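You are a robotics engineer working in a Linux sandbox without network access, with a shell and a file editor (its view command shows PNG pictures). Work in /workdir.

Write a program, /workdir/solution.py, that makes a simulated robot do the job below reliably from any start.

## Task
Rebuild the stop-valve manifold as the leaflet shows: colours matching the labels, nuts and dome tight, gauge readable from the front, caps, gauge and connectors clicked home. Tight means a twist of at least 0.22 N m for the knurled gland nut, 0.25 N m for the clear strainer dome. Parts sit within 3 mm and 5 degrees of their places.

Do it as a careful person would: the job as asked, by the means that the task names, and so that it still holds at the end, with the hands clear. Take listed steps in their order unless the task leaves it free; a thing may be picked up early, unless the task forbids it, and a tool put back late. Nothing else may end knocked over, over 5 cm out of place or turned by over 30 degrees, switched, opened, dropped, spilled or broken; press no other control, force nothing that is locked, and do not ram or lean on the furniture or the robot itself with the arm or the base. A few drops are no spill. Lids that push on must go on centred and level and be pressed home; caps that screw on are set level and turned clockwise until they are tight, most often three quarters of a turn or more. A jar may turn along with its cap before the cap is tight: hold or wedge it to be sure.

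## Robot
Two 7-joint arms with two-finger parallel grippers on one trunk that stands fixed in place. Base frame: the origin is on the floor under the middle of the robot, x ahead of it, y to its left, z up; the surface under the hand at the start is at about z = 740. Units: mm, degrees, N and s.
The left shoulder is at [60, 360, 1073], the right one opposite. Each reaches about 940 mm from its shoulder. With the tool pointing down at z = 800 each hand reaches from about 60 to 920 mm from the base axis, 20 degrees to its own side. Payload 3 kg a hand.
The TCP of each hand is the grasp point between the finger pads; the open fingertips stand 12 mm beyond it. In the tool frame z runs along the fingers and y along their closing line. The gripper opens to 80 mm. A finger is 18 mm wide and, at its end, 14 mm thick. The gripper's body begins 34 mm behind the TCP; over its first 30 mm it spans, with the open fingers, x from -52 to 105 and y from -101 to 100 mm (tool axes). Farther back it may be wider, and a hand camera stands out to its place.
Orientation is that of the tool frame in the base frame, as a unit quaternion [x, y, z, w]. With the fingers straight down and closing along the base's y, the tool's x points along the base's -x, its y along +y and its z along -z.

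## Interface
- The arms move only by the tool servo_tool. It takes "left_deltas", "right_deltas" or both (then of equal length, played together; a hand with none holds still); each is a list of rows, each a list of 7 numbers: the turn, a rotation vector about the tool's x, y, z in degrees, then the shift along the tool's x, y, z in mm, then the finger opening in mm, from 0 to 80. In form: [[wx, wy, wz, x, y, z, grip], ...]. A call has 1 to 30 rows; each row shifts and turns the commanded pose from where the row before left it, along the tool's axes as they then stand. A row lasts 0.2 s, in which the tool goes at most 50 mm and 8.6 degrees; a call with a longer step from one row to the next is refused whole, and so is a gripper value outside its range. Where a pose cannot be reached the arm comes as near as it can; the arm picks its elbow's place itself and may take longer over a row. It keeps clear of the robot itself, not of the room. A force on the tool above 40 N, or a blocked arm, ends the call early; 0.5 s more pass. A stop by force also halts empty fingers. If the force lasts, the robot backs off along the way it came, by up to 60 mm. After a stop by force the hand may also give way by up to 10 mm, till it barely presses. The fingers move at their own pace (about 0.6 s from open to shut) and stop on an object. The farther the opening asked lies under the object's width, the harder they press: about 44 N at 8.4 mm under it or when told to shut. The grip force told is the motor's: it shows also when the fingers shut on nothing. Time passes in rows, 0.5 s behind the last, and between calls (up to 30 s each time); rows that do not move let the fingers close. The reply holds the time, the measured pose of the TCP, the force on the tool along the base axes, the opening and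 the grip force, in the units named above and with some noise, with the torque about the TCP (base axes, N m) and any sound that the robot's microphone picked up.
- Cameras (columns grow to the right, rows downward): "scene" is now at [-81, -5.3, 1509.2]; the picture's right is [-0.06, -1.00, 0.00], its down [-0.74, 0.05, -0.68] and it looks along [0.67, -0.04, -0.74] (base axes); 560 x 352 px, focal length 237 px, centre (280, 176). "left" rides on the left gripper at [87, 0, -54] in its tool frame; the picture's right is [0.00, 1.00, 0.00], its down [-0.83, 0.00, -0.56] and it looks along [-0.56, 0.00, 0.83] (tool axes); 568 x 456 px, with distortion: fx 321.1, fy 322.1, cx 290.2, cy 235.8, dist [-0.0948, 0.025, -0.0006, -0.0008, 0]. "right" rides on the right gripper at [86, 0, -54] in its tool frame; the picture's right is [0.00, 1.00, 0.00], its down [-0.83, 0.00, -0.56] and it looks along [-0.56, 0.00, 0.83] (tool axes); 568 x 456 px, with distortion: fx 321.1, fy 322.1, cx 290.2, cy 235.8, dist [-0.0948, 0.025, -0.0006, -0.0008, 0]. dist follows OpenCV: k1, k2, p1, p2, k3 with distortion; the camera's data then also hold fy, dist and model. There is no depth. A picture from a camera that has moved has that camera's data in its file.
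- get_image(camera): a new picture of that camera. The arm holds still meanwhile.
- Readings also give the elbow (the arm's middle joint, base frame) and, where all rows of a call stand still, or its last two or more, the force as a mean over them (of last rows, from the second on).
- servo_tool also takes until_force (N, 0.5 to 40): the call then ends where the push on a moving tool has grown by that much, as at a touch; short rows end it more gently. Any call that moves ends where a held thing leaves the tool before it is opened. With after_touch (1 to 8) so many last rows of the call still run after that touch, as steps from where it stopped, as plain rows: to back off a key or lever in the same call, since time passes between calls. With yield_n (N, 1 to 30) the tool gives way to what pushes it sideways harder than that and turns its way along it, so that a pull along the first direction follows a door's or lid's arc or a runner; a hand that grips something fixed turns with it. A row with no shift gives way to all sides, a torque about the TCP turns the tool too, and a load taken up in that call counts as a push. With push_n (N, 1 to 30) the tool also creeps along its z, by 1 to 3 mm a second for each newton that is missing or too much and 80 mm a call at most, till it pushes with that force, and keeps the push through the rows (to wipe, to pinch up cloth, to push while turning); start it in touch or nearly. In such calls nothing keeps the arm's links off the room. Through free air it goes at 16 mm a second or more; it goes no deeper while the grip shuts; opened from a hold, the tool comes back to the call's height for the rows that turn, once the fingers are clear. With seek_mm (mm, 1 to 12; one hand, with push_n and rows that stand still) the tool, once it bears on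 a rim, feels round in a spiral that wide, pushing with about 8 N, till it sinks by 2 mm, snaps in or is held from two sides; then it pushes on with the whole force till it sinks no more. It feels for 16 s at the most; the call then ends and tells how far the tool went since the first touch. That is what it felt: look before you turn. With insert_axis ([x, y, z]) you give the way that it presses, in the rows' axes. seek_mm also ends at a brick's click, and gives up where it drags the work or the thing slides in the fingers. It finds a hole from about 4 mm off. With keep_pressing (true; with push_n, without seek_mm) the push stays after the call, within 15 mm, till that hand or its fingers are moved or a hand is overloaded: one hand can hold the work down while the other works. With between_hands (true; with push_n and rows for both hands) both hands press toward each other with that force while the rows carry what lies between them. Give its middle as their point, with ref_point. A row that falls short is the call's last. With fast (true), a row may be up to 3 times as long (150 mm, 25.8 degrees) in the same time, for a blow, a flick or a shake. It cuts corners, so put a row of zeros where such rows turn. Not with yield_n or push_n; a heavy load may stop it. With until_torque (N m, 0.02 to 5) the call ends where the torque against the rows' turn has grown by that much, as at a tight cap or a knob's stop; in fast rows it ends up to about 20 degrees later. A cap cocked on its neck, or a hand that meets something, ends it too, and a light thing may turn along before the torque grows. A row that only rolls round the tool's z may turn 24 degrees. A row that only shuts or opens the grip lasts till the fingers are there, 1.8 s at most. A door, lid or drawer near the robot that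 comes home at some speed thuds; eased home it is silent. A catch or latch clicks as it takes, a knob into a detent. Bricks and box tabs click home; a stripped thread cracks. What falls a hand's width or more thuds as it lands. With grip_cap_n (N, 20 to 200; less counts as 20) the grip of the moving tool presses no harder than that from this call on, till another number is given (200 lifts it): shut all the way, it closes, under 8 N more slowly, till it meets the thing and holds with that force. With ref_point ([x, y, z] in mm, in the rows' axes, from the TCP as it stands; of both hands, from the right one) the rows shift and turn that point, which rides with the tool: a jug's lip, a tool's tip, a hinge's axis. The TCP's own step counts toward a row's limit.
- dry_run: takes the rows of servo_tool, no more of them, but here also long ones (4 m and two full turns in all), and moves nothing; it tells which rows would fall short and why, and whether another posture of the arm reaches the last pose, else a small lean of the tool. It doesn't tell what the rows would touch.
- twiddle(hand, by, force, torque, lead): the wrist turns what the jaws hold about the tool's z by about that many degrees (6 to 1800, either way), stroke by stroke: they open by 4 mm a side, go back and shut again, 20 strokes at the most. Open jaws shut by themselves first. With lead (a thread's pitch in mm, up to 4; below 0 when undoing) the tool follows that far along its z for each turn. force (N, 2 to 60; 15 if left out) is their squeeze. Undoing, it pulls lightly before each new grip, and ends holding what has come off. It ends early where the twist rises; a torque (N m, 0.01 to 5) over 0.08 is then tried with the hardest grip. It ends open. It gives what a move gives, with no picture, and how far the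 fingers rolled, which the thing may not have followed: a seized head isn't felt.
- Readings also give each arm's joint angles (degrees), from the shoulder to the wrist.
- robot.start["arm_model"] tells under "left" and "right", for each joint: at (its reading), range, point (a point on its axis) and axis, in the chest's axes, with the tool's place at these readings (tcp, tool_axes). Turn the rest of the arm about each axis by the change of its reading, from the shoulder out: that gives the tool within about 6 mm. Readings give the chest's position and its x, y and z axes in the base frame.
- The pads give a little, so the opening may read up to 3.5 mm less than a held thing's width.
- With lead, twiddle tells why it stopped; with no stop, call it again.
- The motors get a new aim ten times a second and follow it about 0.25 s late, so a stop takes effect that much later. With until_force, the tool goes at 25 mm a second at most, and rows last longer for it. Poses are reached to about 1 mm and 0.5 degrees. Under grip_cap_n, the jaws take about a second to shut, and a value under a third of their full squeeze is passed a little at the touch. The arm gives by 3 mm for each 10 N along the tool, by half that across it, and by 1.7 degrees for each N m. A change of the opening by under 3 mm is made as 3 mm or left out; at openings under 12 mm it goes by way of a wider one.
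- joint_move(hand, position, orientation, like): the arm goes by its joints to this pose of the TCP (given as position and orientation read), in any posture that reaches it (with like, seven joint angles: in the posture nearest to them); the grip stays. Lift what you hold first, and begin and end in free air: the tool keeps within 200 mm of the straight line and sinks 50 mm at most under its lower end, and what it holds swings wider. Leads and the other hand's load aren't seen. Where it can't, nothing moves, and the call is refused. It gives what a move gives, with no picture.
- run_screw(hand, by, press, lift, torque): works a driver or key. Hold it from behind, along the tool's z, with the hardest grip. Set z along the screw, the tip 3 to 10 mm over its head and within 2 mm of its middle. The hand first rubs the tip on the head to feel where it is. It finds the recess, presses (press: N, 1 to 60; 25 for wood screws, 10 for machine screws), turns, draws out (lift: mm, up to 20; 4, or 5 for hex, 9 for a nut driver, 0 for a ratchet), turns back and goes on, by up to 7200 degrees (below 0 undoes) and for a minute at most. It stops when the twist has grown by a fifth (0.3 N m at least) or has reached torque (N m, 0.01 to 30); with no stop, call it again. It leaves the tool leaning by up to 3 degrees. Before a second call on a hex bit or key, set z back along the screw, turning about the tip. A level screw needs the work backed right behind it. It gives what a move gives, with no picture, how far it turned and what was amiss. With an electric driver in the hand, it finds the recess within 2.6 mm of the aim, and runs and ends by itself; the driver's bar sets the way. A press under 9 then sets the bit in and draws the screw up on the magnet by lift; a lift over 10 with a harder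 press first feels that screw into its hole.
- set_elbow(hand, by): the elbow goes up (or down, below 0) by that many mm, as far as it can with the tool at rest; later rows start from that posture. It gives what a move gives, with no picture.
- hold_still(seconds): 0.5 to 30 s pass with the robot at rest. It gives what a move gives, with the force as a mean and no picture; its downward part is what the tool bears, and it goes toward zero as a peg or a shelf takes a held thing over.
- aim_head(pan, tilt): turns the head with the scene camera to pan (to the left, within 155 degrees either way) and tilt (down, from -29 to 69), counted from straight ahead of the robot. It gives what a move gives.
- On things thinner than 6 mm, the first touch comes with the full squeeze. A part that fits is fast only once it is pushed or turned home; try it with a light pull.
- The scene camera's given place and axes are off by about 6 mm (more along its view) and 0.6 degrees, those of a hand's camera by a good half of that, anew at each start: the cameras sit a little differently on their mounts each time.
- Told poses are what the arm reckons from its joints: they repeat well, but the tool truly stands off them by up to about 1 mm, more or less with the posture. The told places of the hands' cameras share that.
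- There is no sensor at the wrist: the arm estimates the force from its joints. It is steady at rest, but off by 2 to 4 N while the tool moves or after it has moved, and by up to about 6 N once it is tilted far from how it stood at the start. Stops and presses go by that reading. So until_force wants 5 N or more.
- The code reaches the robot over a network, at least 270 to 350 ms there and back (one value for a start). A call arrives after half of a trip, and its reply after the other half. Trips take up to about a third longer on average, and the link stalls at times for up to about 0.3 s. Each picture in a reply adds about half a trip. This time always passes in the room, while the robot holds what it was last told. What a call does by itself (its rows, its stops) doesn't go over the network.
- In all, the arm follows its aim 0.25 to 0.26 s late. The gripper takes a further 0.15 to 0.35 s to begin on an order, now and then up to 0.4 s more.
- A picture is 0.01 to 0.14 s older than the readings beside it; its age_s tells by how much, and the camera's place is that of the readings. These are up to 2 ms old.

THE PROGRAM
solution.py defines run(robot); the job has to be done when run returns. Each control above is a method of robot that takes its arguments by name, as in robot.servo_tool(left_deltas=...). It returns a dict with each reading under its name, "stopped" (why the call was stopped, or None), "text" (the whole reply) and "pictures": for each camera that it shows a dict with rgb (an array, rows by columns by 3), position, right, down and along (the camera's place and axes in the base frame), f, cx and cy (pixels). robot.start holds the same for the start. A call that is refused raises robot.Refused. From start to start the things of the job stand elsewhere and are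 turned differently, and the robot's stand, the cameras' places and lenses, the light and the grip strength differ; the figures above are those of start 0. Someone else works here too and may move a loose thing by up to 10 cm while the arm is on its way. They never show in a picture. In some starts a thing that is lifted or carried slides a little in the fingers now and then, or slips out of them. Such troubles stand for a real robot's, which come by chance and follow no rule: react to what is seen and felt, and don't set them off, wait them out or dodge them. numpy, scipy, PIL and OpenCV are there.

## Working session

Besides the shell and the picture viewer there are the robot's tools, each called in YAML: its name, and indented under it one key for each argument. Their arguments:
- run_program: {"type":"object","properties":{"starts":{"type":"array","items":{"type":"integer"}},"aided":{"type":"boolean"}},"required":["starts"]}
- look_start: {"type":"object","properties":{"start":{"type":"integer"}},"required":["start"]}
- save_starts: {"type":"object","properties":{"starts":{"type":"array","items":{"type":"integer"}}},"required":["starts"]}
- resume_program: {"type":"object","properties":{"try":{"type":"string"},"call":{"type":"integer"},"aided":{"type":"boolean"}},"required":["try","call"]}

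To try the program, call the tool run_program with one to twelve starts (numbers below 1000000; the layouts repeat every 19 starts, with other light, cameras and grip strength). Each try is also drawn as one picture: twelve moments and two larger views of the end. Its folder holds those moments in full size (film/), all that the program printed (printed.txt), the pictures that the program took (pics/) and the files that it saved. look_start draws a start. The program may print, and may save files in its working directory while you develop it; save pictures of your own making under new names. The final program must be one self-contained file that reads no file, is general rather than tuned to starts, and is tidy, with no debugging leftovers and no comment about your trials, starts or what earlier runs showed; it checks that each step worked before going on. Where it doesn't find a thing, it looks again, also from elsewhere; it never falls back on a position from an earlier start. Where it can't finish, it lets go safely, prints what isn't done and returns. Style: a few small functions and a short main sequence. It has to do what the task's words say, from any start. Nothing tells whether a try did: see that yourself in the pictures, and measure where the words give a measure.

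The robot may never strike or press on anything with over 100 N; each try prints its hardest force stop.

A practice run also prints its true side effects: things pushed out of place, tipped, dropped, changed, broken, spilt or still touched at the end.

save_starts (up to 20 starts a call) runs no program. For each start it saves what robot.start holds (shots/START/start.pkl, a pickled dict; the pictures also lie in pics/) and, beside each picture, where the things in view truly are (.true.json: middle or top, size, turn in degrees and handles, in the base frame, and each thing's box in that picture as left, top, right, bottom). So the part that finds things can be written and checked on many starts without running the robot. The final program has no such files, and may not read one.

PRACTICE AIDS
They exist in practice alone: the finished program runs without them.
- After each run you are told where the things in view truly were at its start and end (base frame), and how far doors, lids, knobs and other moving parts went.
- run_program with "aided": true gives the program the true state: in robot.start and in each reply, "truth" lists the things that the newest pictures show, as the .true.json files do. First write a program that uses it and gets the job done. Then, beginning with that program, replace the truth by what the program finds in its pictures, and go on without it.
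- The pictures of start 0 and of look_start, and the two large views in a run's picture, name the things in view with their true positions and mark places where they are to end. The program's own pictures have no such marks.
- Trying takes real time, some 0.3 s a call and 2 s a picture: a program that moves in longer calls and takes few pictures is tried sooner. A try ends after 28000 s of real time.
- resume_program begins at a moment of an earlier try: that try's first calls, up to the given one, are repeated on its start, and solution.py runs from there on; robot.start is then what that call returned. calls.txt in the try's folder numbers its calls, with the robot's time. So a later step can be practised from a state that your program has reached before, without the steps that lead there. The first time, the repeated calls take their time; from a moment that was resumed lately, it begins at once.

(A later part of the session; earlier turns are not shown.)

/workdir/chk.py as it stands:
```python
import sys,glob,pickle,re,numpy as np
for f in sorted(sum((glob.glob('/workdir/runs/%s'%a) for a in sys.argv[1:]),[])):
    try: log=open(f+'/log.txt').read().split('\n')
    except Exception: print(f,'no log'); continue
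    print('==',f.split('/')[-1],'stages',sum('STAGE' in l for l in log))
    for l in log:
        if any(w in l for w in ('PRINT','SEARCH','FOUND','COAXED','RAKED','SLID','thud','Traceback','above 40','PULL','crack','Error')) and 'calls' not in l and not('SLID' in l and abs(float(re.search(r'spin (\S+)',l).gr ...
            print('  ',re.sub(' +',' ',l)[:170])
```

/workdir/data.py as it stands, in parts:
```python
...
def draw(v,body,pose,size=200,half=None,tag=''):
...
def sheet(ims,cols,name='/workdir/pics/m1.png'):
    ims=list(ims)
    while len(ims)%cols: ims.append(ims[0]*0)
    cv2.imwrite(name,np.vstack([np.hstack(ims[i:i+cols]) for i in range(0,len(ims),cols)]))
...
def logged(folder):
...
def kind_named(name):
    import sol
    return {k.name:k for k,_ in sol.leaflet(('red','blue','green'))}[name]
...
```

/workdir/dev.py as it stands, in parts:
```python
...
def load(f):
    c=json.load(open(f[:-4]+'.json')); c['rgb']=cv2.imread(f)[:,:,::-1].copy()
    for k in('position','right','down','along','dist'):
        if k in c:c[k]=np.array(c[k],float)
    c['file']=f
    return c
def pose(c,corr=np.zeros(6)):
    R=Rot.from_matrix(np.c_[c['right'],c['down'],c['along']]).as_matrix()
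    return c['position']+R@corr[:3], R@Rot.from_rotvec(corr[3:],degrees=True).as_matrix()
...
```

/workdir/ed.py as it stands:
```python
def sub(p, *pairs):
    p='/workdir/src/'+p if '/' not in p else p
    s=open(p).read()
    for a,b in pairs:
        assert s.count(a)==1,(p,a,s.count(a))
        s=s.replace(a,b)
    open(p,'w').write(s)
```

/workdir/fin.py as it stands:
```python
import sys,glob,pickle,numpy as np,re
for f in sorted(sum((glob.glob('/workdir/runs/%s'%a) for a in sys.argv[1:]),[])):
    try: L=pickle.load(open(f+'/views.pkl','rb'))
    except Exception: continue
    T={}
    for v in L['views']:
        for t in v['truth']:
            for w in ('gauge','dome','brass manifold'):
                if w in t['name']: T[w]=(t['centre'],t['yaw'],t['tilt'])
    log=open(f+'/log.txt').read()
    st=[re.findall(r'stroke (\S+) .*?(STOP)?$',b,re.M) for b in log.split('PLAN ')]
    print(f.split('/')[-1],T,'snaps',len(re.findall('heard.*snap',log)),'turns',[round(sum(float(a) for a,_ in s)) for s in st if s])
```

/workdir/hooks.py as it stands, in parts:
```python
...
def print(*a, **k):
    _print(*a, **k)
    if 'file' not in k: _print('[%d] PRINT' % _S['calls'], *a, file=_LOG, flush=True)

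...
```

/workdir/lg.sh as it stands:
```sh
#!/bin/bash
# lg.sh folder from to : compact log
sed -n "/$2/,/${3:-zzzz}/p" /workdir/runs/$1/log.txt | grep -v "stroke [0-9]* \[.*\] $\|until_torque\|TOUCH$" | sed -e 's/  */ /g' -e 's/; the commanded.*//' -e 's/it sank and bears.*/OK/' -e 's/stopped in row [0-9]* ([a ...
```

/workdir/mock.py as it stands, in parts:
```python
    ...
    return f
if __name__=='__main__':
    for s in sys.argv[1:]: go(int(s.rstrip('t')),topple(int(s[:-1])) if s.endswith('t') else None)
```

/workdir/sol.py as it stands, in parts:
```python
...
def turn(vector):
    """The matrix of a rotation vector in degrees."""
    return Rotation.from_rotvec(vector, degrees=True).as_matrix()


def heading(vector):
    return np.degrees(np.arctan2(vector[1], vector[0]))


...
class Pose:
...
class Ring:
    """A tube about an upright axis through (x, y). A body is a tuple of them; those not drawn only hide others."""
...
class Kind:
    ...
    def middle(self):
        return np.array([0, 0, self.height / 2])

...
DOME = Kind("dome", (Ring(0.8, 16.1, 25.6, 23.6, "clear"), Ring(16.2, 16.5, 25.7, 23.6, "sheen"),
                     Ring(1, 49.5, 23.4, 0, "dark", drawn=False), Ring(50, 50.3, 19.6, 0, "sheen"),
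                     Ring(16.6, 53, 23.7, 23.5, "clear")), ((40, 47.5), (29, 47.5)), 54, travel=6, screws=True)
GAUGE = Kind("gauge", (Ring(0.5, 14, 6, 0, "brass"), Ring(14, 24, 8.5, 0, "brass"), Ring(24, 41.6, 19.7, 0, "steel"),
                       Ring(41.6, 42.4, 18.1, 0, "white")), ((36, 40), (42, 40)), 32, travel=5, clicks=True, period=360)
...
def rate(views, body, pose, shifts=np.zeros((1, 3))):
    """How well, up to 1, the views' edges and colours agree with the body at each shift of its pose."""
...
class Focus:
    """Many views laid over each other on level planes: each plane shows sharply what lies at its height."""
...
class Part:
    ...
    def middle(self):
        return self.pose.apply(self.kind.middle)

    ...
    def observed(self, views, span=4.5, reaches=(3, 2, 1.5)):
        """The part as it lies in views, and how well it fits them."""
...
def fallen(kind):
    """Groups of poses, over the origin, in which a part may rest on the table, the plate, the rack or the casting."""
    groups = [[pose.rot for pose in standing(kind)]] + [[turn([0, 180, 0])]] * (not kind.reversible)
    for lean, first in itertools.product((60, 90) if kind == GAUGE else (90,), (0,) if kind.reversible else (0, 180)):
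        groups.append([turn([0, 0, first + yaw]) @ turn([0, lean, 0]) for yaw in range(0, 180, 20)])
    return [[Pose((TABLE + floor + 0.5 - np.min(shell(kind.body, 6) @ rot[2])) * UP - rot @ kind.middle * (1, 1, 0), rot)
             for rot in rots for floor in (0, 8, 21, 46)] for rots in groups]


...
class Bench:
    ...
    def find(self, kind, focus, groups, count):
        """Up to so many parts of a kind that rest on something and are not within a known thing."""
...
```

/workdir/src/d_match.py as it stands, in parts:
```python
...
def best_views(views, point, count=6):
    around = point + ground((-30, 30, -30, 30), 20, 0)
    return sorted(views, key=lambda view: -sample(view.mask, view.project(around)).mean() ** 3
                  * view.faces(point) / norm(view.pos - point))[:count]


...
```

run_program:
  starts: [9,10,12,14,15,16]
  aided: true

```text
start 9: the program ran to its end; ended at 1742 s after 830 calls; force stops 0; side effects: none; picture: runs/056_start9/film.png
truly, at the start (base frame, mm): red valve cartridge middle [412.0, 51.0, 767.0], turned -151.0 degrees; black handwheel middle [395.0, -253.0, 746.0], turned 142.0 degrees; blue valve cartridge middle [803.0, -162.0, 767.0], turned -177.0 degrees; black handwheel middle [622.0, -336.0, 746.0], turned 91.0 degrees; green valve cartridge middle [472.0, 102.0, 767.0], turned -99.0 degrees; black handwheel middle [704.0, -297.0, 746.0], turned -25.0 degrees; orange sealing ring middle [792.0, -352.0, 744.0], turned -98.0 degrees; gauze strainer middle [880.0, 209.0, 768.0], turned 114.0 degrees; knurled gland nut middle [475.0, 177.0, 747.0], turned -44.0 degrees; red index cap middle [473.0, -54.0, 747.0], turned -111.0 degrees; white hose connector middle [748.0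, -52.0, 771.0], turned -90.0 degrees; knurled gland nut middle [574.0, 172.0, 747.0], turned -97.0 degrees; blue index cap middle [511.0, -170.0, 747.0], turned -79.0 degrees; white hose connector middle [748.0, -102.0, 771.0], turned -90.0 degrees; knurled gland nut middle [652.0, 165.0, 747.0], turned -107.0 degrees; green index cap middle [475.0, -124.0, 747.0], turned -101.0 degrees
truly, at the end (base frame, mm): black handwheel middle [650.0, -61.0, 826.0], turned -180.0 degrees; black handwheel middle [650.0, -194.0, 826.0], turned 89.0 degrees; black handwheel middle [650.0, -128.0, 826.0], turned 0.0 degrees; orange sealing ring middle [651.0, 68.0, 790.0], turned -69.0 degrees; gauze strainer middle [650.0, 68.0, 814.0], turned 150.0 degrees; knurled gland nut middle [650.0, -127.0, 803.0], turned -131.0 degrees; white hose connector middle [592.0, -61.0, 789.0], turned -90.0 degrees; knurled gland nut middle [650.0, -61.0, 803.0], turned -95.0 degrees; blue index cap middle [650.0, -127.0, 839.0], turned -110.0 degrees; white hose connector middle [592.0, -193.0, 789.0], turned 120.0 degrees; knurled gland nut middle [650.0, -193.0, 803.0], turned -73.0 degrees; green index cap middle [650.0, -194.0, 839.0], turned -53.0 degrees; white hose connector middle [592.0, -127.0, 788.0], turned -74.0 degrees; clear strainer dome middle [525.0, 226.0, 765.0], turned -10.0 degrees; pressure gauge middle [651.0, 2.0, 793.0], turned -91.0 degrees; slotted plant pot middle [505.0, 524.0, 771.0], turned -90.0 degrees
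red cartridge: it slipped out of the fingers
gland nut: it slipped out of the fingers
handwheel: it is not where it was seen
dome: it slipped out of the fingers
dome: none is seen where a hand can take it
dome: none is seen where a hand can take it
dome: none is seen where a hand can take it
Not done: dome
calls 830 clock 1741.4 real 1174

start 10: the program ran to its end; ended at 1218 s after 595 calls; force stops 0; side effects: none; picture: runs/056_start10/film.png
truly, at the start (base frame, mm): red valve cartridge middle [844.0, -141.0, 767.0], turned 1.0 degrees; black handwheel middle [541.0, -421.0, 746.0], turned -76.0 degrees; blue valve cartridge middle [849.0, 3.0, 767.0], turned -37.0 degrees; black handwheel middle [508.0, -326.0, 746.0], turned -75.0 degrees; green valve cartridge middle [844.0, -48.0, 767.0], turned 51.0 degrees; black handwheel middle [468.0, -173.0, 746.0], turned 73.0 degrees; orange sealing ring middle [638.0, -352.0, 744.0], turned -99.0 degrees; gauze strainer middle [586.0, 132.0, 768.0], turned 110.0 degrees; knurled gland nut middle [480.0, 31.0, 747.0], turned 17.0 degrees; red index cap middle [557.0, -115.0, 747.0], turned 86.0 degrees; white hose connector middle [788.0, -103.0, 771.0], turned -90.0 degrees; knurled gland nut middle [651.0, 116.0, 747.0], turned -70.0 degrees; blue index cap middle [567.0, -203.0, 747.0], turned -66.0 degrees; white hose connector middle [788.0, -153.0, 771.0], turned -90.0 degrees; knurled gland nut middle [737.0, 126.0, 747.0], turned -64.0 degrees; green index cap middle [553.0, 2.0, 747.0], turned -74.0 degrees
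truly, at the end (base frame, mm): red valve cartridge middle [699.0, -112.0, 813.0], turned 1.0 degrees; black handwheel middle [700.0, -243.0, 826.0], turned -45.0 degrees; blue valve cartridge middle [700.0, -178.0, 813.0], turned 128.0 degrees; black handwheel middle [699.0, -112.0, 826.0], turned -45.0 degrees; green valve cartridge middle [700.0, -244.0, 813.0], turned 51.0 degrees; black handwheel middle [700.0, -177.0, 826.0], turned 90.0 degrees; orange sealing ring middle [699.0, 18.0, 790.0], turned -95.0 degrees; gauze strainer middle [700.0, 18.0, 814.0], turned 95.0 degrees; knurled gland nut middle [700.0, -112.0, 803.0], turned -32.0 degrees; red index cap middle [699.0, -112.0, 839.0], turned 85.0 degrees; white hose connector middle [642.0, -178.0, 789.0], turned -91.0 degrees; knurled gland nut middle [700.0, -178.0, 803.0], turned -51.0 degrees; blue index cap middle [700.0, -178.0, 839.0], turned -64.0 degrees; white hose connector middle [642.0, -112.0, 789.0], turned 105.0 degrees; knurled gland nut middle [700.0, -244.0, 803.0], turned -101.0 degrees; green index cap middle [700.0, -244.0, 839.0], turned -90.0 degrees
calls 595 clock 1217.4 real 871

start 12: the program ran to its end; ended at 1216 s after 590 calls; force stops 0; side effects: none; picture: runs/056_start12/film.png
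truly, at the start (base frame, mm): red valve cartridge middle [466.0, -100.0, 767.0], turned -101.0 degrees; black handwheel middle [480.0, -261.0, 746.0], turned -168.0 degrees; blue valve cartridge middle [789.0, 78.0, 767.0], turned 25.0 degrees; black handwheel middle [428.0, -22.0, 746.0], turned 63.0 degrees; green valve cartridge middle [676.0, -283.0, 767.0], turned 8.0 degrees; black handwheel middle [564.0, -283.0, 746.0], turned 117.0 degrees; orange sealing ring middle [734.0, -279.0, 744.0], turned -79.0 degrees; gauze strainer middle [858.0, 258.0, 768.0], turned -104.0 degrees; knurled gland nut middle [403.0, 124.0, 747.0], turned -51.0 degrees; red index cap middle [505.0, -26.0, 747.0], turned -68.0 degrees; white hose connector middle [748.0, -2.0, 771.0], turned -90.0 degrees; knurled gland nut middle [509.0, 191.0, 747.0], turned -105.0 degrees; blue index cap middle [483.0, 21.0, 747.0], turned 168.0 degrees; white hose connector middle [748.0, -52.0, 771.0], turned -90.0 degrees; knurled gland nut middle [597.0, 248.0, 747.0], turned -104.0 degrees; green index cap middle [517.0, 69.0, 747.0], turned 118.0 degrees
truly, at the end (base frame, mm): black handwheel middle [650.0, -12.0, 826.0], turned -135.0 degrees; blue valve cartridge middle [649.0, -77.0, 813.0], turned 8.0 degrees; black handwheel middle [649.0, -77.0, 826.0], turned 90.0 degrees; black handwheel middle [649.0, -143.0, 826.0], turned 135.0 degrees; orange sealing ring middle [649.0, 118.0, 790.0], turned -80.0 degrees; gauze strainer middle [648.0, 118.0, 814.0], turned -119.0 degrees; knurled gland nut middle [649.0, -12.0, 803.0], turned -104.0 degrees; red index cap middle [649.0, -11.0, 839.0], turned -53.0 degrees; white hose connector middle [591.0, -12.0, 789.0], turned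 -120.0 degrees; knurled gland nut middle [649.0, -78.0, 803.0], turned -120.0 degrees; blue index cap middle [649.0, -77.0, 839.0], turned 152.0 degrees; white hose connector middle [591.0, -78.0, 789.0], turned 120.0 degrees; knurled gland nut middle [649.0, -144.0, 803.0], turned 128.0 degrees; green index cap middle [649.0, -144.0, 839.0], turned 120.0 degrees; white hose connector middle [592.0, -144.0, 789.0], turned -15.0 degrees; clear strainer dome middle [649.0, 118.0, 821.0], turned -83.0 degrees
handwheel: it is not where it was seen
calls 590 clock 1216.1 real 861

start 14: the program ran to its end; ended at 1180 s after 580 calls; force stops 0; side effects: none; picture: runs/056_start14/film.png
truly, at the start (base frame, mm): red valve cartridge middle [489.0, 91.0, 767.0], turned -162.0 degrees; black handwheel middle [456.0, -165.0, 746.0], turned 20.0 degrees; blue valve cartridge middle [741.0, 79.0, 772.0], turned -90.0 degrees; black handwheel middle [498.0, -262.0, 746.0], turned -153.0 degrees; green valve cartridge middle [803.0, -8.0, 767.0], turned 91.0 degrees; black handwheel middle [634.0, -289.0, 746.0], turned 116.0 degrees; orange sealing ring middle [786.0, -332.0, 744.0], turned -34.0 degrees; gauze strainer middle [804.0, 118.0, 768.0], turned -111.0 degrees; knurled gland nut middle [511.0, 151.0, 747.0], turned 141.0 degrees; red index cap middle [521.0, 36.0, 747.0], turned -86.0 degrees; white hose connector middle [740.0, -71.0, 771.0], turned -90.0 degrees; knurled gland nut middle [608.0, 184.0, 747.0], turned -102.0 degrees; white hose connector middle [740.0, -121.0, 771.0], turned -90.0 degrees; knurled gland nut middle [675.0, 188.0, 747.0], turned -82.0 degrees; green index cap middle [495.0, -30.0, 747.0], turned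 -107.0 degrees; white hose connector middle [740.0, -171.0, 771.0], turned -90.0 degrees
truly, at the end (base frame, mm): black handwheel middle [650.0, -62.0, 826.0], turned 45.0 degrees; blue valve cartridge middle [649.0, -128.0, 813.0], turned -103.0 degrees; black handwheel middle [649.0, -128.0, 826.0], turned -135.0 degrees; green valve cartridge middle [649.0, -193.0, 813.0], turned 90.0 degrees; black handwheel middle [649.0, -194.0, 826.0], turned 89.0 degrees; orange sealing ring middle [650.0, 68.0, 790.0], turned 14.0 degrees; gauze strainer middle [650.0, 68.0, 814.0], turned -126.0 degrees; knurled gland nut middle [649.0, -62.0, 803.0], turned 109.0 degrees; red index cap middle [650.0, -62.0, 839.0], turned -100.0 degrees; white hose connector middle [591.0, -62.0, 789.0], turned 60.0 degrees; knurled gland nut middle [649.0, -128.0, 803.0], turned -171.0 degrees; blue index cap middle [649.0, -128.0, 839.0], turned -75.0 degrees; white hose connector middle [591.0, -128.0, 789.0], turned 105.0 degrees; knurled gland nut middle [649.0, -194.0, 803.0], turned -108.0 degrees; green index cap middle [649.0, -193.0, 839.0], turned -121.0 degrees; white hose connector middle [591.0, -194.0, 789.0], turned -1.0 degrees
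calls 580 clock 1179.5 real 854

start 15: the program ran to its end; ended at 1195 s after 591 calls; force stops 0; side effects: none; picture: runs/056_start15/film.png
truly, at the start (base frame, mm): red valve cartridge middle [503.0, -97.0, 767.0], turned 144.0 degrees; black handwheel middle [420.0, -161.0, 746.0], turned -40.0 degrees; blue valve cartridge middle [857.0, 61.0, 767.0], turned 157.0 degrees; black handwheel middle [463.0, -313.0, 746.0], turned 12.0 degrees; green valve cartridge middle [557.0, 42.0, 767.0], turned 104.0 degrees; black handwheel middle [598.0, -278.0, 746.0], turned 83.0 degrees; orange sealing ring middle [770.0, -334.0, 744.0], turned -89.0 degrees; gauze strainer middle [424.0, 38.0, 768.0], turned -133.0 degrees; knurled gland nut middle [592.0, 190.0, 747.0], turned -90.0 degrees; red index cap middle [545.0, -42.0, 747.0], turned -93.0 degrees; white hose connector middle [798.0, -52.0, 771.0], turned -90.0 degrees; knurled gland nut middle [553.0, 119.0, 747.0], turned -68.0 degrees; blue index cap middle [567.0, -188.0, 747.0], turned -87.0 degrees; white hose connector middle [798.0, -102.0, 771.0], turned -90.0 degrees; knurled gland nut middle [702.0, 190.0, 747.0], turned 63.0 degrees; green index cap middle [499.0, -53.0, 747.0], turned -103.0 degrees
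truly, at the end (base frame, mm): red valve cartridge middle [701.0, -62.0, 813.0], turned 144.0 degrees; black handwheel middle [701.0, -128.0, 826.0], turned -45.0 degrees; blue valve cartridge middle [701.0, -128.0, 813.0], turned 157.0 degrees; black handwheel middle [701.0, -193.0, 826.0], turned 89.0 degrees; green valve cartridge middle [701.0, -194.0, 813.0], turned 104.0 degrees; black handwheel middle [701.0, -62.0, 826.0], turned 90.0 degrees; orange sealing ring middle [702.0, 68.0, 790.0], turned -105.0 degrees; gauze strainer middle [702.0, 68.0, 814.0], turned -118.0 degrees; knurled gland nut middle [701.0, -128.0, 803.0], turned -139.0 degrees; red index cap middle [701.0, -62.0, 839.0], turned -92.0 degrees; white hose connector middle [643.0, -128.0, 789.0], turned -74.0 degrees; knurled gland nut middle [701.0, -62.0, 803.0], turned -97.0 degrees; blue index cap middle [701.0, -128.0, 839.0], turned -89.0 degrees; white hose connector middle [643.0, -62.0, 789.0], turned -30.0 degrees; knurled gland nut middle [700.0, -194.0, 803.0], turned 43.0 degrees; green index cap middle [701.0, -194.0, 839.0], turned -102.0 degrees
calls 591 clock 1195.3 real 858

start 16: the program ran to its end; ended at 1088 s after 556 calls; force stops 0; side effects: none; picture: runs/056_start16/film.png
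truly, at the start (base frame, mm): red valve cartridge middle [573.0, -109.0, 767.0], turned 95.0 degrees; black handwheel middle [484.0, -103.0, 746.0], turned 156.0 degrees; blue valve cartridge middle [549.0, 344.0, 767.0], turned -104.0 degrees; black handwheel middle [709.0, -96.0, 746.0], turned -159.0 degrees; green valve cartridge middle [802.0, 5.0, 767.0], turned -175.0 degrees; black handwheel middle [460.0, 107.0, 746.0], turned 102.0 degrees; orange sealing ring middle [424.0, 26.0, 744.0], turned -5.0 degrees; gauze strainer middle [422.0, 322.0, 768.0], turned 115.0 degrees; knurled gland nut middle [486.0, 315.0, 747.0], turned -86.0 degrees; red index cap middle [489.0, 160.0, 747.0], turned -96.0 degrees; white hose connector middle [748.0, 148.0, 771.0], turned -90.0 degrees; knurled gland nut middle [578.0, 401.0, 747.0], turned -92.0 degrees; blue index cap middle [522.0, 22.0, 747.0], turned -87.0 degrees; white hose connector middle [748.0, 98.0, 771.0], turned -90.0 degrees; knurled gland nut middle [677.0, 351.0, 747.0], turned -98.0 degrees; green index cap middle [520.0, 110.0, 747.0], turned 82.0 degrees
truly, at the end (base frame, mm): red valve cartridge middle [647.0, 138.0, 813.0], turned 110.0 degrees; black handwheel middle [647.0, 139.0, 826.0], turned 179.0 degrees; blue valve cartridge middle [647.0, 73.0, 813.0], turned -134.0 degrees; black handwheel middle [647.0, 7.0, 826.0], turned 179.0 degrees; black handwheel middle [648.0, 73.0, 826.0], turned 134.0 degrees; orange sealing ring middle [648.0, 268.0, 790.0], turned 26.0 degrees; gauze strainer middle [648.0, 268.0, 814.0], turned 101.0 degrees; knurled gland nut middle [647.0, 7.0, 803.0], turned -107.0 degrees; white hose connector middle [589.0, 139.0, 789.0], turned -119.0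 degrees; knurled gland nut middle [647.0, 139.0, 803.0], turned 174.0 degrees; blue index cap middle [647.0, 73.0, 839.0], turned -57.0 degrees; white hose connector middle [589.0, 73.0, 789.0], turned -60.0 degrees; knurled gland nut middle [647.0, 73.0, 803.0], turned -4.0 degrees; green index cap middle [647.0, 6.0, 839.0], turned 53.0 degrees; white hose connector middle [589.0, 7.0, 789.0], turned -150.0 degrees; clear strainer dome middle [648.0, 269.0, 821.0], turned -82.0 degrees
calls 556 clock 1087.7 real 829
```

```bash
cd /workdir; python3 chk.py '056_*'; python3 fin.py '056_*' | cut -c1-330; ./lg.sh 056_start9 "PLAN dome" "PLAN gauge" | cut -c1-200
```

```text
== 056_start10 stages 2
   [124] inhand #46 r 0.26 SLID [ 0.3 0. -1.2] [0.5 0. ] spin -0 r 0.40
   [423] COAXED (array([701.4, 18.2, 802.2]), 15) [701.4 17.1 789.1] lean 0 False
   [523] inhand #118 r 0.31 SLID [-0.8 0. -0.2] [-0.3 0. ] spin -0 r 0.40
== 056_start12 stages 0
   [272] PRINT handwheel: it is not where it was seen
   [272] SEARCH handwheel [ 478.6 -261.4 745.5]
   [284] FOUND [ 469.6 -191.5 745.8] lean 0 err [-1.4 -0.5 -0.2] #63
   [432] COAXED (array([650. , 118.7, 801.6]), 12) [650.6 118.8 790.3] lean 0 False
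== 056_start14 stages 1
== 056_start15 stages 2
== 056_start16 stages 0
== 056_start9 stages 2
   [65] PRINT red cartridge: it slipped out of the fingers
   [65] SEARCH red cartridge [532.9 -6.3 874.1]
   [76] FOUND [511.9 45. 750.4] lean 89 err [-1.1 -1. 0.4] #31
   [109] inhand #39 r 0.31 SLID [1.3 0. 0.3] [ 1.2 -0. ] spin -0 r 0.43
   [266] PRINT gland nut: it slipped out of the fingers
   [266] SEARCH gland nut [652. 163.1 858.2]
   [278] FOUND [645.9 169.9 747. ] lean 0 err [ 0.9 -0.1 0. ] #70
   [356] PRINT handwheel: it is not where it was seen
   [356] SEARCH handwheel [ 622.3 -335.4 744.6]
   [368] FOUND [ 566.5 -283.8 744.9] lean 0 err [-0.5 -0.8 -1.1] #88
   [536] PRINT dome: it slipped out of the fingers
   [537] SEARCH dome [736.3 180. 860. ]
   [610] NOT FOUND [736.3 180. 860. ] lean 0 #162
   [610] PRINT dome: none is seen where a hand can take it
   [610] SEARCH dome [736.3 180. 860. ]
   [676] NOT FOUND [736.3 180. 860. ] lean 0 #191
   [676] PRINT dome: none is seen where a hand can take it
   [676] SEARCH dome [736.3 180. 860. ]
   [742] NOT FOUND [736.3 180. 860. ] lean 0 #220
   [742] PRINT dome: none is seen where a hand can take it
   [742] PRINT Not done: dome
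   [757] inhand #225 r 0.17 SLID [ 0.3 -0. 1. ] [ 0.1 -0. ] spin 7 r 0.33
056_start10 {} snaps 7 turns [1133, 1121, 1114, 1099]
056_start12 {} snaps 7 turns [1109, 1112, 1108, 1092]
056_start14 {'dome': ([820.0, 193.0, 767.0], -99.0, 0), 'gauge': ([740.0, -236.0, 768.0], -90.0, 0), 'brass manifold': ([620.0, -62.0, 773.0], -91.0, 0)} snaps 7 turns [1108, 1141, 1123, 1103]
056_start15 {'dome': ([451.0, -30.0, 767.0], -137.0, 0), 'gauge': ([798.0, -217.0, 768.0], -90.0, 0)} snaps 7 turns [1117, 1106, 1117, 1103]
056_start16 {'dome': ([755.0, 391.0, 767.0], -100.0, 0), 'gauge': ([748.0, -17.0, 768.0], -90.0, 0)} snaps 7 turns [1110, 1113, 1116, 1096]
056_start9 {} snaps 7 turns [1113, 1114, 1122]
[526] PLAN dome (0, 130) [737. 180.8 740. ] lean 0 left yaw -45 tilt 0 h 40 c1 t=1107 cpu 0s J3 [121, 7]
[530] seen #131 [736.9 180.4 740. ] lean 0 spin 0 rate 0.59 last 0.59 
[532] seen #132 [736.8 180.1 740. ] lean 0 spin 0 rate 0.61 last 0.61 
[534] seen #133 [736.7 180.1 740. ] lean 0 spin 0 rate 0.49 last 0.21 
[535] held [-0.2 0. 42.7] [-0.1 0. ] gap 46.4
[536] {} [736.1 180.2 876.2] F [ 1.6 -0.4 -0.3] gap 2.2 : the held thing left the tool
[536] PRINT dome: it slipped out of the fingers
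[537] SEARCH dome [736.3 180. 860. ]
[552] untwist [-147.8, 55.2, 126.6, 148.3, -42.5, 76.4, 6.6] [-29.9, -31.9, 0.6, 151.4, 0.1, 60.2, -29.5]
[554] cands 0.08 [712. 33. 774.] L96; 0.08 [784. 93. 766.] L90; 0.07 [747. 117. 767.] L173; 0.07 [696. 27. 774.] L87; 0.06 [800. 94. 766.] L88;
[610] cands 0.16 [529. 220. 767.] L108; 0.12 [531. 233. 767.] L98; 0.10 [516. 228. 767.] L176; 0.10 [ 511. -183. 766.] L89; 0.09 [512. -49. 766.] L89;
[610] NOT FOUND [736.3 180. 860. ] lean 0 #162
[610] truth []
[610] PLAN none 0
[610] PRINT dome: none is seen where a hand can take it
[610] SEARCH dome [736.3 180. 860. ]
[620] cands 0.08 [784. 90. 766.] L91; 0.07 [712. 29. 774.] L96; 0.07 [786. 49. 774.] L96; 0.07 [747. 118. 767.] L174; 0.06 [801. 91. 766.] L87;
[622] untwist [-147.8, 54.3, 127.1, 147.7, -41.7, 76.9, 6.3] [-30.2, -31.6, 0.8, 151.3, 0.5, 60.2, -29.9]
[676] cands 0.12 [528. 222. 766.] L98; 0.10 [1033. 200. 788.] L180; 0.10 [514. 228. 767.] L174; 0.10 [512. 43. 766.] L88; 0.09 [530. 231. 766.] L0;
[676] NOT FOUND [736.3 180. 860. ] lean 0 #191
[676] truth []
[676] PLAN none 0
[676] PRINT dome: none is seen where a hand can take it
[676] SEARCH dome [736.3 180. 860. ]
[686] cands 0.09 [784. 102. 766.] L91; 0.07 [747. 119. 767.] L177; 0.07 [711. 31. 774.] L94; 0.07 [785. 45. 774.] L96; 0.06 [801. 96. 766.] L87;
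[688] untwist [-148.9, 53.4, 127.5, 148.1, -41.1, 75.8, 5.7] [-30.2, -31.6, 0.9, 151.2, 0.3, 60.5, -29.5]
[742] cands 0.12 [533. 234. 766.] L96; 0.10 [516. 228. 767.] L175; 0.10 [512. 45. 766.] L87; 0.09 [ 512. -182. 766.] L89; 0.09 [1032. 200. 788.] L172;
[742] NOT FOUND [736.3 180. 860. ] lean 0 #220
[742] truth []
[742] PLAN none 0
[742] PRINT dome: none is seen where a hand can take it
[742] PRINT Not done: dome
[742] PLAN gauge (0, 63) [ 747.9 -216.9 746.1] lean 0 right yaw -45 tilt 5 h 36 c11 t=1518 cpu 4s J3 [21, 56]
```

View /workdir/runs/056_start9/film.png

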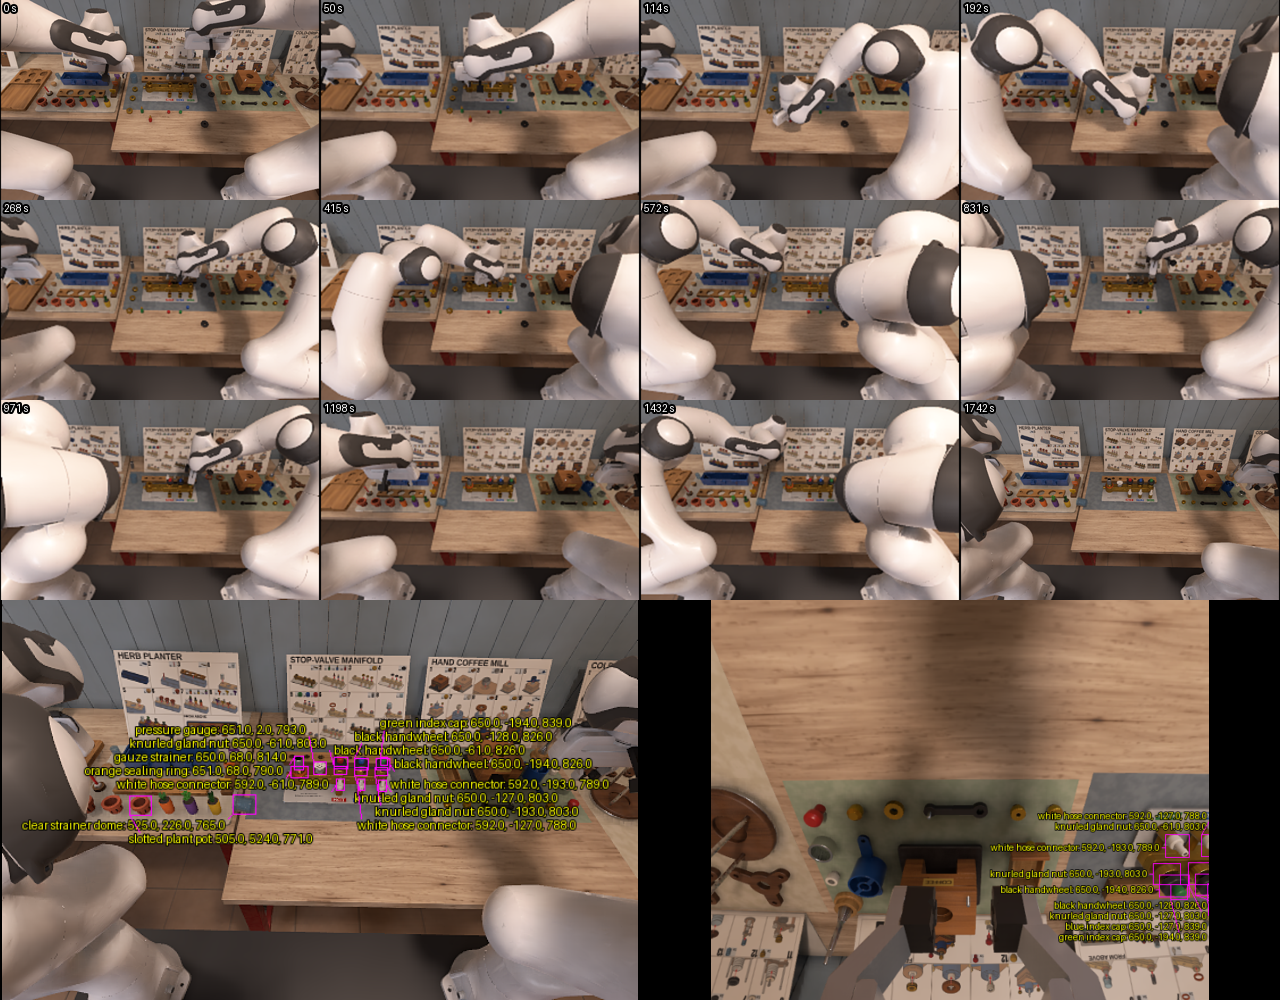

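```bash
cd /workdir && cat src/d_match.py src/d_search.py; ls runs/056_start9/*.pkl; cat > t55.py <<'X'
from data import *; from sol import *
L,get=logged('056_start9')
e=[e for e in L['events'] if e['what']=='find' and e['kind']=='dome'][1]
vs=[get(i) for i in e['views']]
T=[t for v in L['views'][140:] for t in v['truth'] if 'dome' in t['name']]; print(T[-1:])
c=np.array([525,226,765.]); bv=best_views(vs,c); print([v.number for v in bv])
best=[]
for yaw in range(0,360,15):
    rot=turn([0,0,yaw])@turn([0,88,0]); p=Part(DOME,Pose(c-rot@DOME.middle,rot),square=False)
    q,r=p.observed(bv,reaches=(5,3,2,1.5)); best.append((r,yaw,q))
best.sort(key=lambda b:-b[0])
for r,y,q in best[:6]: print('%.2f'%r,y,q.middle,q.pose.lean,heading(q.pose.rot[:,2]))
q=best[0][2]
sheet([draw(v,DOME.body,q.pose,250) for v in bv[:6]]+[draw(v,(replace(DOME.body[0],outer=1,inner=0,top=1),),Pose(q.middle),250,half=45) for v in bv[:6]],6)
X
python3 t55.py
```

```text
# ---------------------------------------------------------------- finding things in pictures

def edge_pixels(view, body, pose):
    """The body's outline in a view: its points in the body's axes, their pixels and their normals there."""
    points, tangents = outline(body, pose.local(view.pos))
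    pixels = view.project(pose.apply(points))
    return points, pixels, unit(view.project(pose.apply(points + 0.1 * tangents)) - pixels)[:, ::-1] * [1, -1]


def rate(views, body, pose, shifts=np.zeros((1, 3))):
    """How well, up to 1, the views' edges and colours agree with the body at each shift of its pose."""
    edges, colours = [], {}
    for view in views:
        points, pixels, normals = edge_pixels(view, body, pose)
        middle = pose.apply(points.mean(0))
        slides = (view.project(middle + shifts) - view.project(middle))[:, None]
        doubled = np.c_[normals[:, 0] ** 2 - normals[:, 1] ** 2, 2 * normals.prod(1)]
        edges.append([np.sum(sample(view.edges, pixels + slides) * doubled, -1), sample(view.mask, pixels + slides)])
        for colour, spots in skin(body, pose.local(view.pos)).items():
            spots = view.project(pose.apply(spots)) + slides
            seen = sample(view.mask, spots)
            colours.setdefault(colour, []).append([likeness(sample(view.shades, spots), colour) * seen, seen])

    def mean(samples, prior):
        values, weights = np.concatenate(samples, -1).sum(-1)
        return np.maximum(values + prior, 0) / (weights + 10)

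    return mean(edges, 0) * np.prod([mean(samples, 3) for samples in colours.values()], 0) ** (0.5 / len(colours))


def edge_offsets(view, pixels, normals, reach):
    """How far along each normal the nearest strong edge lies, and how much that is worth."""
    steps = np.arange(-reach - 1, reach + 1.01, 0.25)
    profile = sample(view.tones, pixels[:, None] + normals[:, None] * steps[:, None])
    rise = norm(profile[:, 4:] - profile[:, :-4], axis=-1)
    peak = np.argmax(rise * np.exp(-0.5 * (steps[2:-2] / reach) ** 2), 1)
    rise = rise * (np.abs(np.arange(rise.shape[1]) - peak[:, None]) <= 5)
    strength = rise.max(1)
    mass = np.maximum(rise - 0.7 * strength[:, None], 1e-9)
    worth = strength ** 2 / (strength ** 2 + 0.03 ** 2) * (sample(view.mask, pixels) > 0.99)
    return mass @ steps[2:-2] / mass.sum(1), worth


def refine(views, body, pose, ways, reaches):
    """Lays the body's outline on the views' edges. Ways are rows of shift and turn, as large as is likely."""
    pivot, spent = shell(body, 6).mean(0), np.zeros(len(ways))
    for reach in reaches:
        slopes, measures = [], []
        for view in views:
            points, pixels, normals = edge_pixels(view, body, pose)
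            measures.append(edge_offsets(view, pixels, normals, reach))
            slopes.append([np.sum((view.project(pose.moved(0.01 * way, pivot).apply(points)) - pixels) * normals, 1)
                           for way in ways])
        slopes, (offsets, worth) = 100 * np.hstack(slopes), np.hstack(measures)
        step = np.zeros(len(ways))
        for scale in np.geomspace(reach, 0.6, 5):
            weighted = slopes * worth / (1 + ((offsets - step @ slopes) / scale) ** 2)
            step = np.linalg.solve(weighted @ slopes.T + 2 * np.eye(len(step)), weighted @ offsets - 2 * spent)
        pose, spent = pose.moved(step @ ways, pivot), spent + step
    return pose


def freedoms(shifts, turns=(0, 0, 0)):
    ways = np.diag([*shifts, *turns]).astype(float)
    return ways[ways.any(1)]


def settle(views, body, pose, ways, span=4.5, reaches=(3, 2, 1.5)):
    """The best pose of the body within a span of the given one, and its rating."""
    shifts = ground((-span, span, -span, span), 1.0, 0).reshape(-1, 3)
    pose = refine(views, body, pose.shifted(shifts[rate(views, body, pose, shifts).argmax()]), ways, reaches)
    return pose, rate(views, body, pose)[0]


def best_views(views, point, count=6):
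    around = point + ground((-30, 30, -30, 30), 20, 0)
    return sorted(views, key=lambda view: -sample(view.mask, view.project(around)).mean() ** 3
                  * view.faces(point) / norm(view.pos - point))[:count]


def read_dial(views, pose):
    """The gauge's pose, turned so that its x points to the top of the dial: by the needle, then by opposite ticks."""
    angles, radii = np.radians(np.arange(0, 360, 0.5)), np.arange(3, 17, 0.5)
    spots = pose.apply([GAUGE.body[-1].at(angles, radius, GAUGE.height) for radius in radii])
    darkness = 0
    for view in views:
        pixels = view.project(spots)
        grey = sample(view.tones[..., 0], pixels)
        dark = np.clip(1 - grey / ndimage.maximum_filter1d(grey, 81, mode="wrap"), 0, 0.3) * sample(view.mask, pixels)
        darkness = darkness + ndimage.gaussian_filter1d(np.sqrt(dark), 4, mode="wrap")
    zeros = darkness[radii <= 14].mean(0).argmax() + np.arange(-16, 17)
    ticks = (zeros[:, None] - 45 * np.r_[0:5, 8:13]) % len(angles)
    zero = zeros[darkness[radii > 14].mean(0)[ticks].sum(1).argmax()]
    return Pose(pose.pos, pose.rot @ turn([0, 0, zero / 2 - 135]))


def read_labels(views, manifold):
    """The colours of the three labels, from the first valve on."""
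    def match(colour, valve):
        spots = manifold.apply(ground((-90, -78, valve[1] - 20, valve[1] + 20), 2, 8))
        return sum(likeness(sample(view.shades, view.project(spots)), colour).mean()
                   for view in best_views(views, spots[0, 0]))
    return max(itertools.permutations(("red", "blue", "green")), key=lambda colours: sum(map(match, colours, VALVES)))


class Focus:
    """Many views laid over each other on level planes: each plane shows sharply what lies at its height."""
    LAYER = 4.0

    def __init__(self, views, area=AREA):
        self.views, self.area, self.planes = views, area, {}

    def plane(self, layer):
        """The edges and shades of a plane."""
        if layer not in self.planes:
            coarse = ground(self.area, 5 * CELL, TABLE + layer * self.LAYER)
            total = 1e-6
            for view in self.views:
                weight = np.clip(unit(view.pos - coarse)[..., 2:], 0, 1) ** 6 * view.faces(coarse)[..., None]
                fine = cv2.resize(np.float32(np.dstack([view.project(coarse), weight])), None, fx=5, fy=5)
                seen = cv2.remap(view.masked, fine[..., :2].copy(), None, cv2.INTER_LINEAR)
                total = total + seen * fine[..., 2:] / np.float32([*view.white, 255])
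            balanced = total[..., :3] / total[..., 3:]
            self.planes[layer] = edges_of(tones_of(balanced), total[..., 3] > 0.01), shades_of(balanced)
        return self.planes[layer]

    def gather(self, points, maps):
        """The mean, for each cell as the origin, of what maps(layer, index) holds at the points."""
        cells = np.round((points - TABLE * UP) / (-CELL, -CELL, self.LAYER)).astype(int)
        return sum(np.roll(maps(layer, i), (x, y), (0, 1)) for i, (x, y, layer) in enumerate(cells)) / len(cells)

    def scores(self, body, pose, colour_map):
        """How well the body, seen from above, fits when its pose is shifted to each cell."""
        eye = pose.local(pose.pos + 1e4 * UP)
        points, tangents = outline(body, eye)
        x, y, _ = (tangents @ pose.rot.T).T
        doubled = np.float32([x * x - y * y, -2 * x * y]).T
        edges = self.gather(pose.apply(points), lambda layer, i: cv2.transform(self.plane(layer)[0], doubled[i:i + 1]))
        colours = [self.gather(pose.apply(spots), lambda layer, _: colour_map(layer, colour))
                   for colour, spots in skin(body, eye).items()]
        return np.maximum(edges, 0) * np.prod(colours, 0) ** (0.5 / len(colours))

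    def proposals(self, body, poses, count, floors=None):
        """The likeliest places of a body, each in the best of the poses (over the origin) that the floors can bear."""
        cells = ground(self.area, CELL, 0)
        colour_map = lru_cache(40)(lambda layer, colour: likeness(self.plane(layer)[1], colour))
        best = choice = 0
        for index, pose in enumerate(poses):
            scores = self.scores(body, pose, colour_map)
            if floors is not None:
                scores *= floors[cells_of(cells)].T > pose.apply(shell(body, 6))[:, 2].min() - 5
            best, choice = np.maximum(best, scores), np.where(scores > best, index, choice)
        peaks = np.argwhere(best == cv2.dilate(best, np.ones((11, 11))))
        peaks = peaks[np.argsort(-best[tuple(peaks.T)])[:count]]
        return [poses[choice[i, j]].shifted(cells[i, j]) for i, j in peaks]
runs/056_start9/find139.pkl
runs/056_start9/find163.pkl
runs/056_start9/find168.pkl
runs/056_start9/find192.pkl
runs/056_start9/find197.pkl
runs/056_start9/find221.pkl
runs/056_start9/find32.pkl
runs/056_start9/find71.pkl
runs/056_start9/find89.pkl
runs/056_start9/scenery.pkl
runs/056_start9/states.pkl
runs/056_start9/views.pkl
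[]
[141, 140, 142, 139, 143, 144]
0.19 255 [525.55873534 228.02616429 765.15564901] 91.97972396535685 -101.34548551311013
0.18 270 [527.07567282 228.38929881 765.10626805] 90.70839893206879 -97.79400136893872
0.17 180 [529.81641141 220.46437042 765.70241153] 106.91071949234829 179.41206991708108
0.15 90 [526.14502317 231.67503229 764.71875288] 80.96958689853669 86.95224379711466
0.14 240 [523.32230288 227.87685412 765.19929003] 93.11121955208355 -108.61939275916296
0.13 60 [525.54637402 229.67459189 764.83596335] 83.8816980198447 70.8950516831037
```

View /workdir/pics/m1.png

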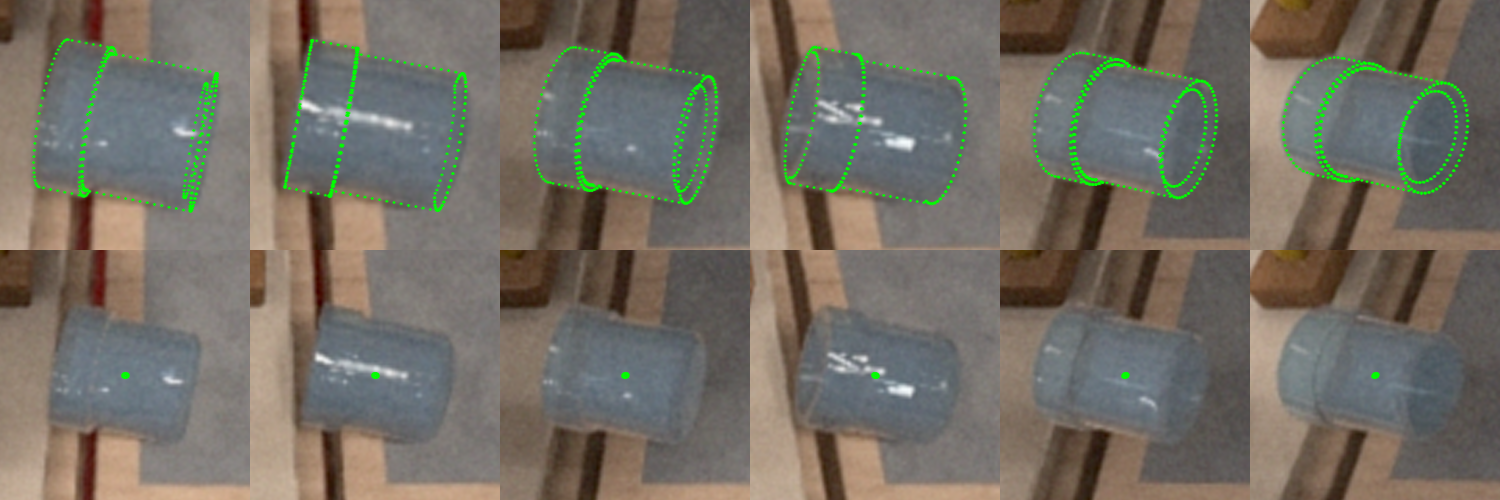

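```bash
cd /workdir && python3 - <<'X'
from ed import sub
sub('g_plan.py',
('''    for lean, first in itertools.product((60, 90) if kind == GAUGE else (90,), (0,) if kind.reversible else (0, 180)):
        groups.append([turn([0, 0, first + yaw]) @ turn([0, lean, 0]) for yaw in range(0, 180, 20)])
''','''    span = 90 if kind == DOME else 180  # the lying dome looks nearly square
    for lean in (60, 90) if kind == GAUGE else (90,):
        groups += [[turn([0, 0, first + yaw]) @ turn([0, lean, 0]) for yaw in range(0, span, 18)]
                   for first in range(0, 180 if kind.reversible else 360, span)]
'''))
X
python3 build.py; sed -n 1,162p src/b_view.py | sed -n '/^COLOURS\|^SHADES\|^def shades_of/,/^class View/p' | head -70; cat > t56.py <<'X'
from data import *; from sol import *
import sol,time
def bench_at(folder,name):
    D=pickle.load(open('runs/%s/%s'%(folder,name),'rb')); b=Bench.__new__(Bench)
    b.loose=[Part(kind_named(n),Pose(p,q),l) for n,p,q,l in D['loose']]; b.fitted=tuple(Ring(*x) for x in D['fitted']); b.manifold=Pose(*D['manifold']); b.scenery=D['scenery'].astype(np.float32); return b
if __name__=='__main__':
  L,get=logged('056_start9'); b=bench_at('056_start9','find163.pkl'); b.SEEN=0.05
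  for e in [e for e in L['events'] if e['what']=='find' and e['kind']=='dome'][1::2]:
    vs=[get(i) for i in e['views']]; t=time.time()
    for p in b.find(DOME,Focus(vs),fallen(DOME),4): print('%.2f'%rate(best_views(vs,p.middle),p.visible,p.pose)[0],p.middle.round(),round(p.pose.lean),round(heading(p.pose.rot[:,2])))
    print(time.time()-t)
X
python3 t56.py
```

```text
def shades_of(balanced):
    red, green, blue = cv2.split(cv2.GaussianBlur(balanced, (0, 0), 1.0) + 0.04)
    return np.log(cv2.merge([red / green, blue / green, (red + green + blue) / 3]))


def likeness(shades, colour):
    """How much shades look like a colour, from 0 to 1."""
    means, spreads = np.float32(COLOURS[colour]).reshape(2, 3)
    return np.exp(np.square(shades - means) @ (-0.5 / spreads ** 2))


class View:
0.29 [ 487. -172.  765.] 65 0
0.16 [1079. -374.  787.] 92 -91
0.16 [529. 220. 767.] 108 -180
0.13 [532. 233. 766.] 98 163
55.37424182891846
0.16 [529. 220. 767.] 108 -180
0.13 [480.   9. 766.] 78 0
0.12 [539. 218. 767.] 98 -11
0.12 [533. 234. 766.] 95 161
54.98687434196472
0.25 [ 487. -170.  765.] 66 0
0.12 [482.  11. 766.] 75 1
0.12 [533. 234. 766.] 96 162
0.11 [538. 218. 767.] 100 -12
51.27104091644287
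```

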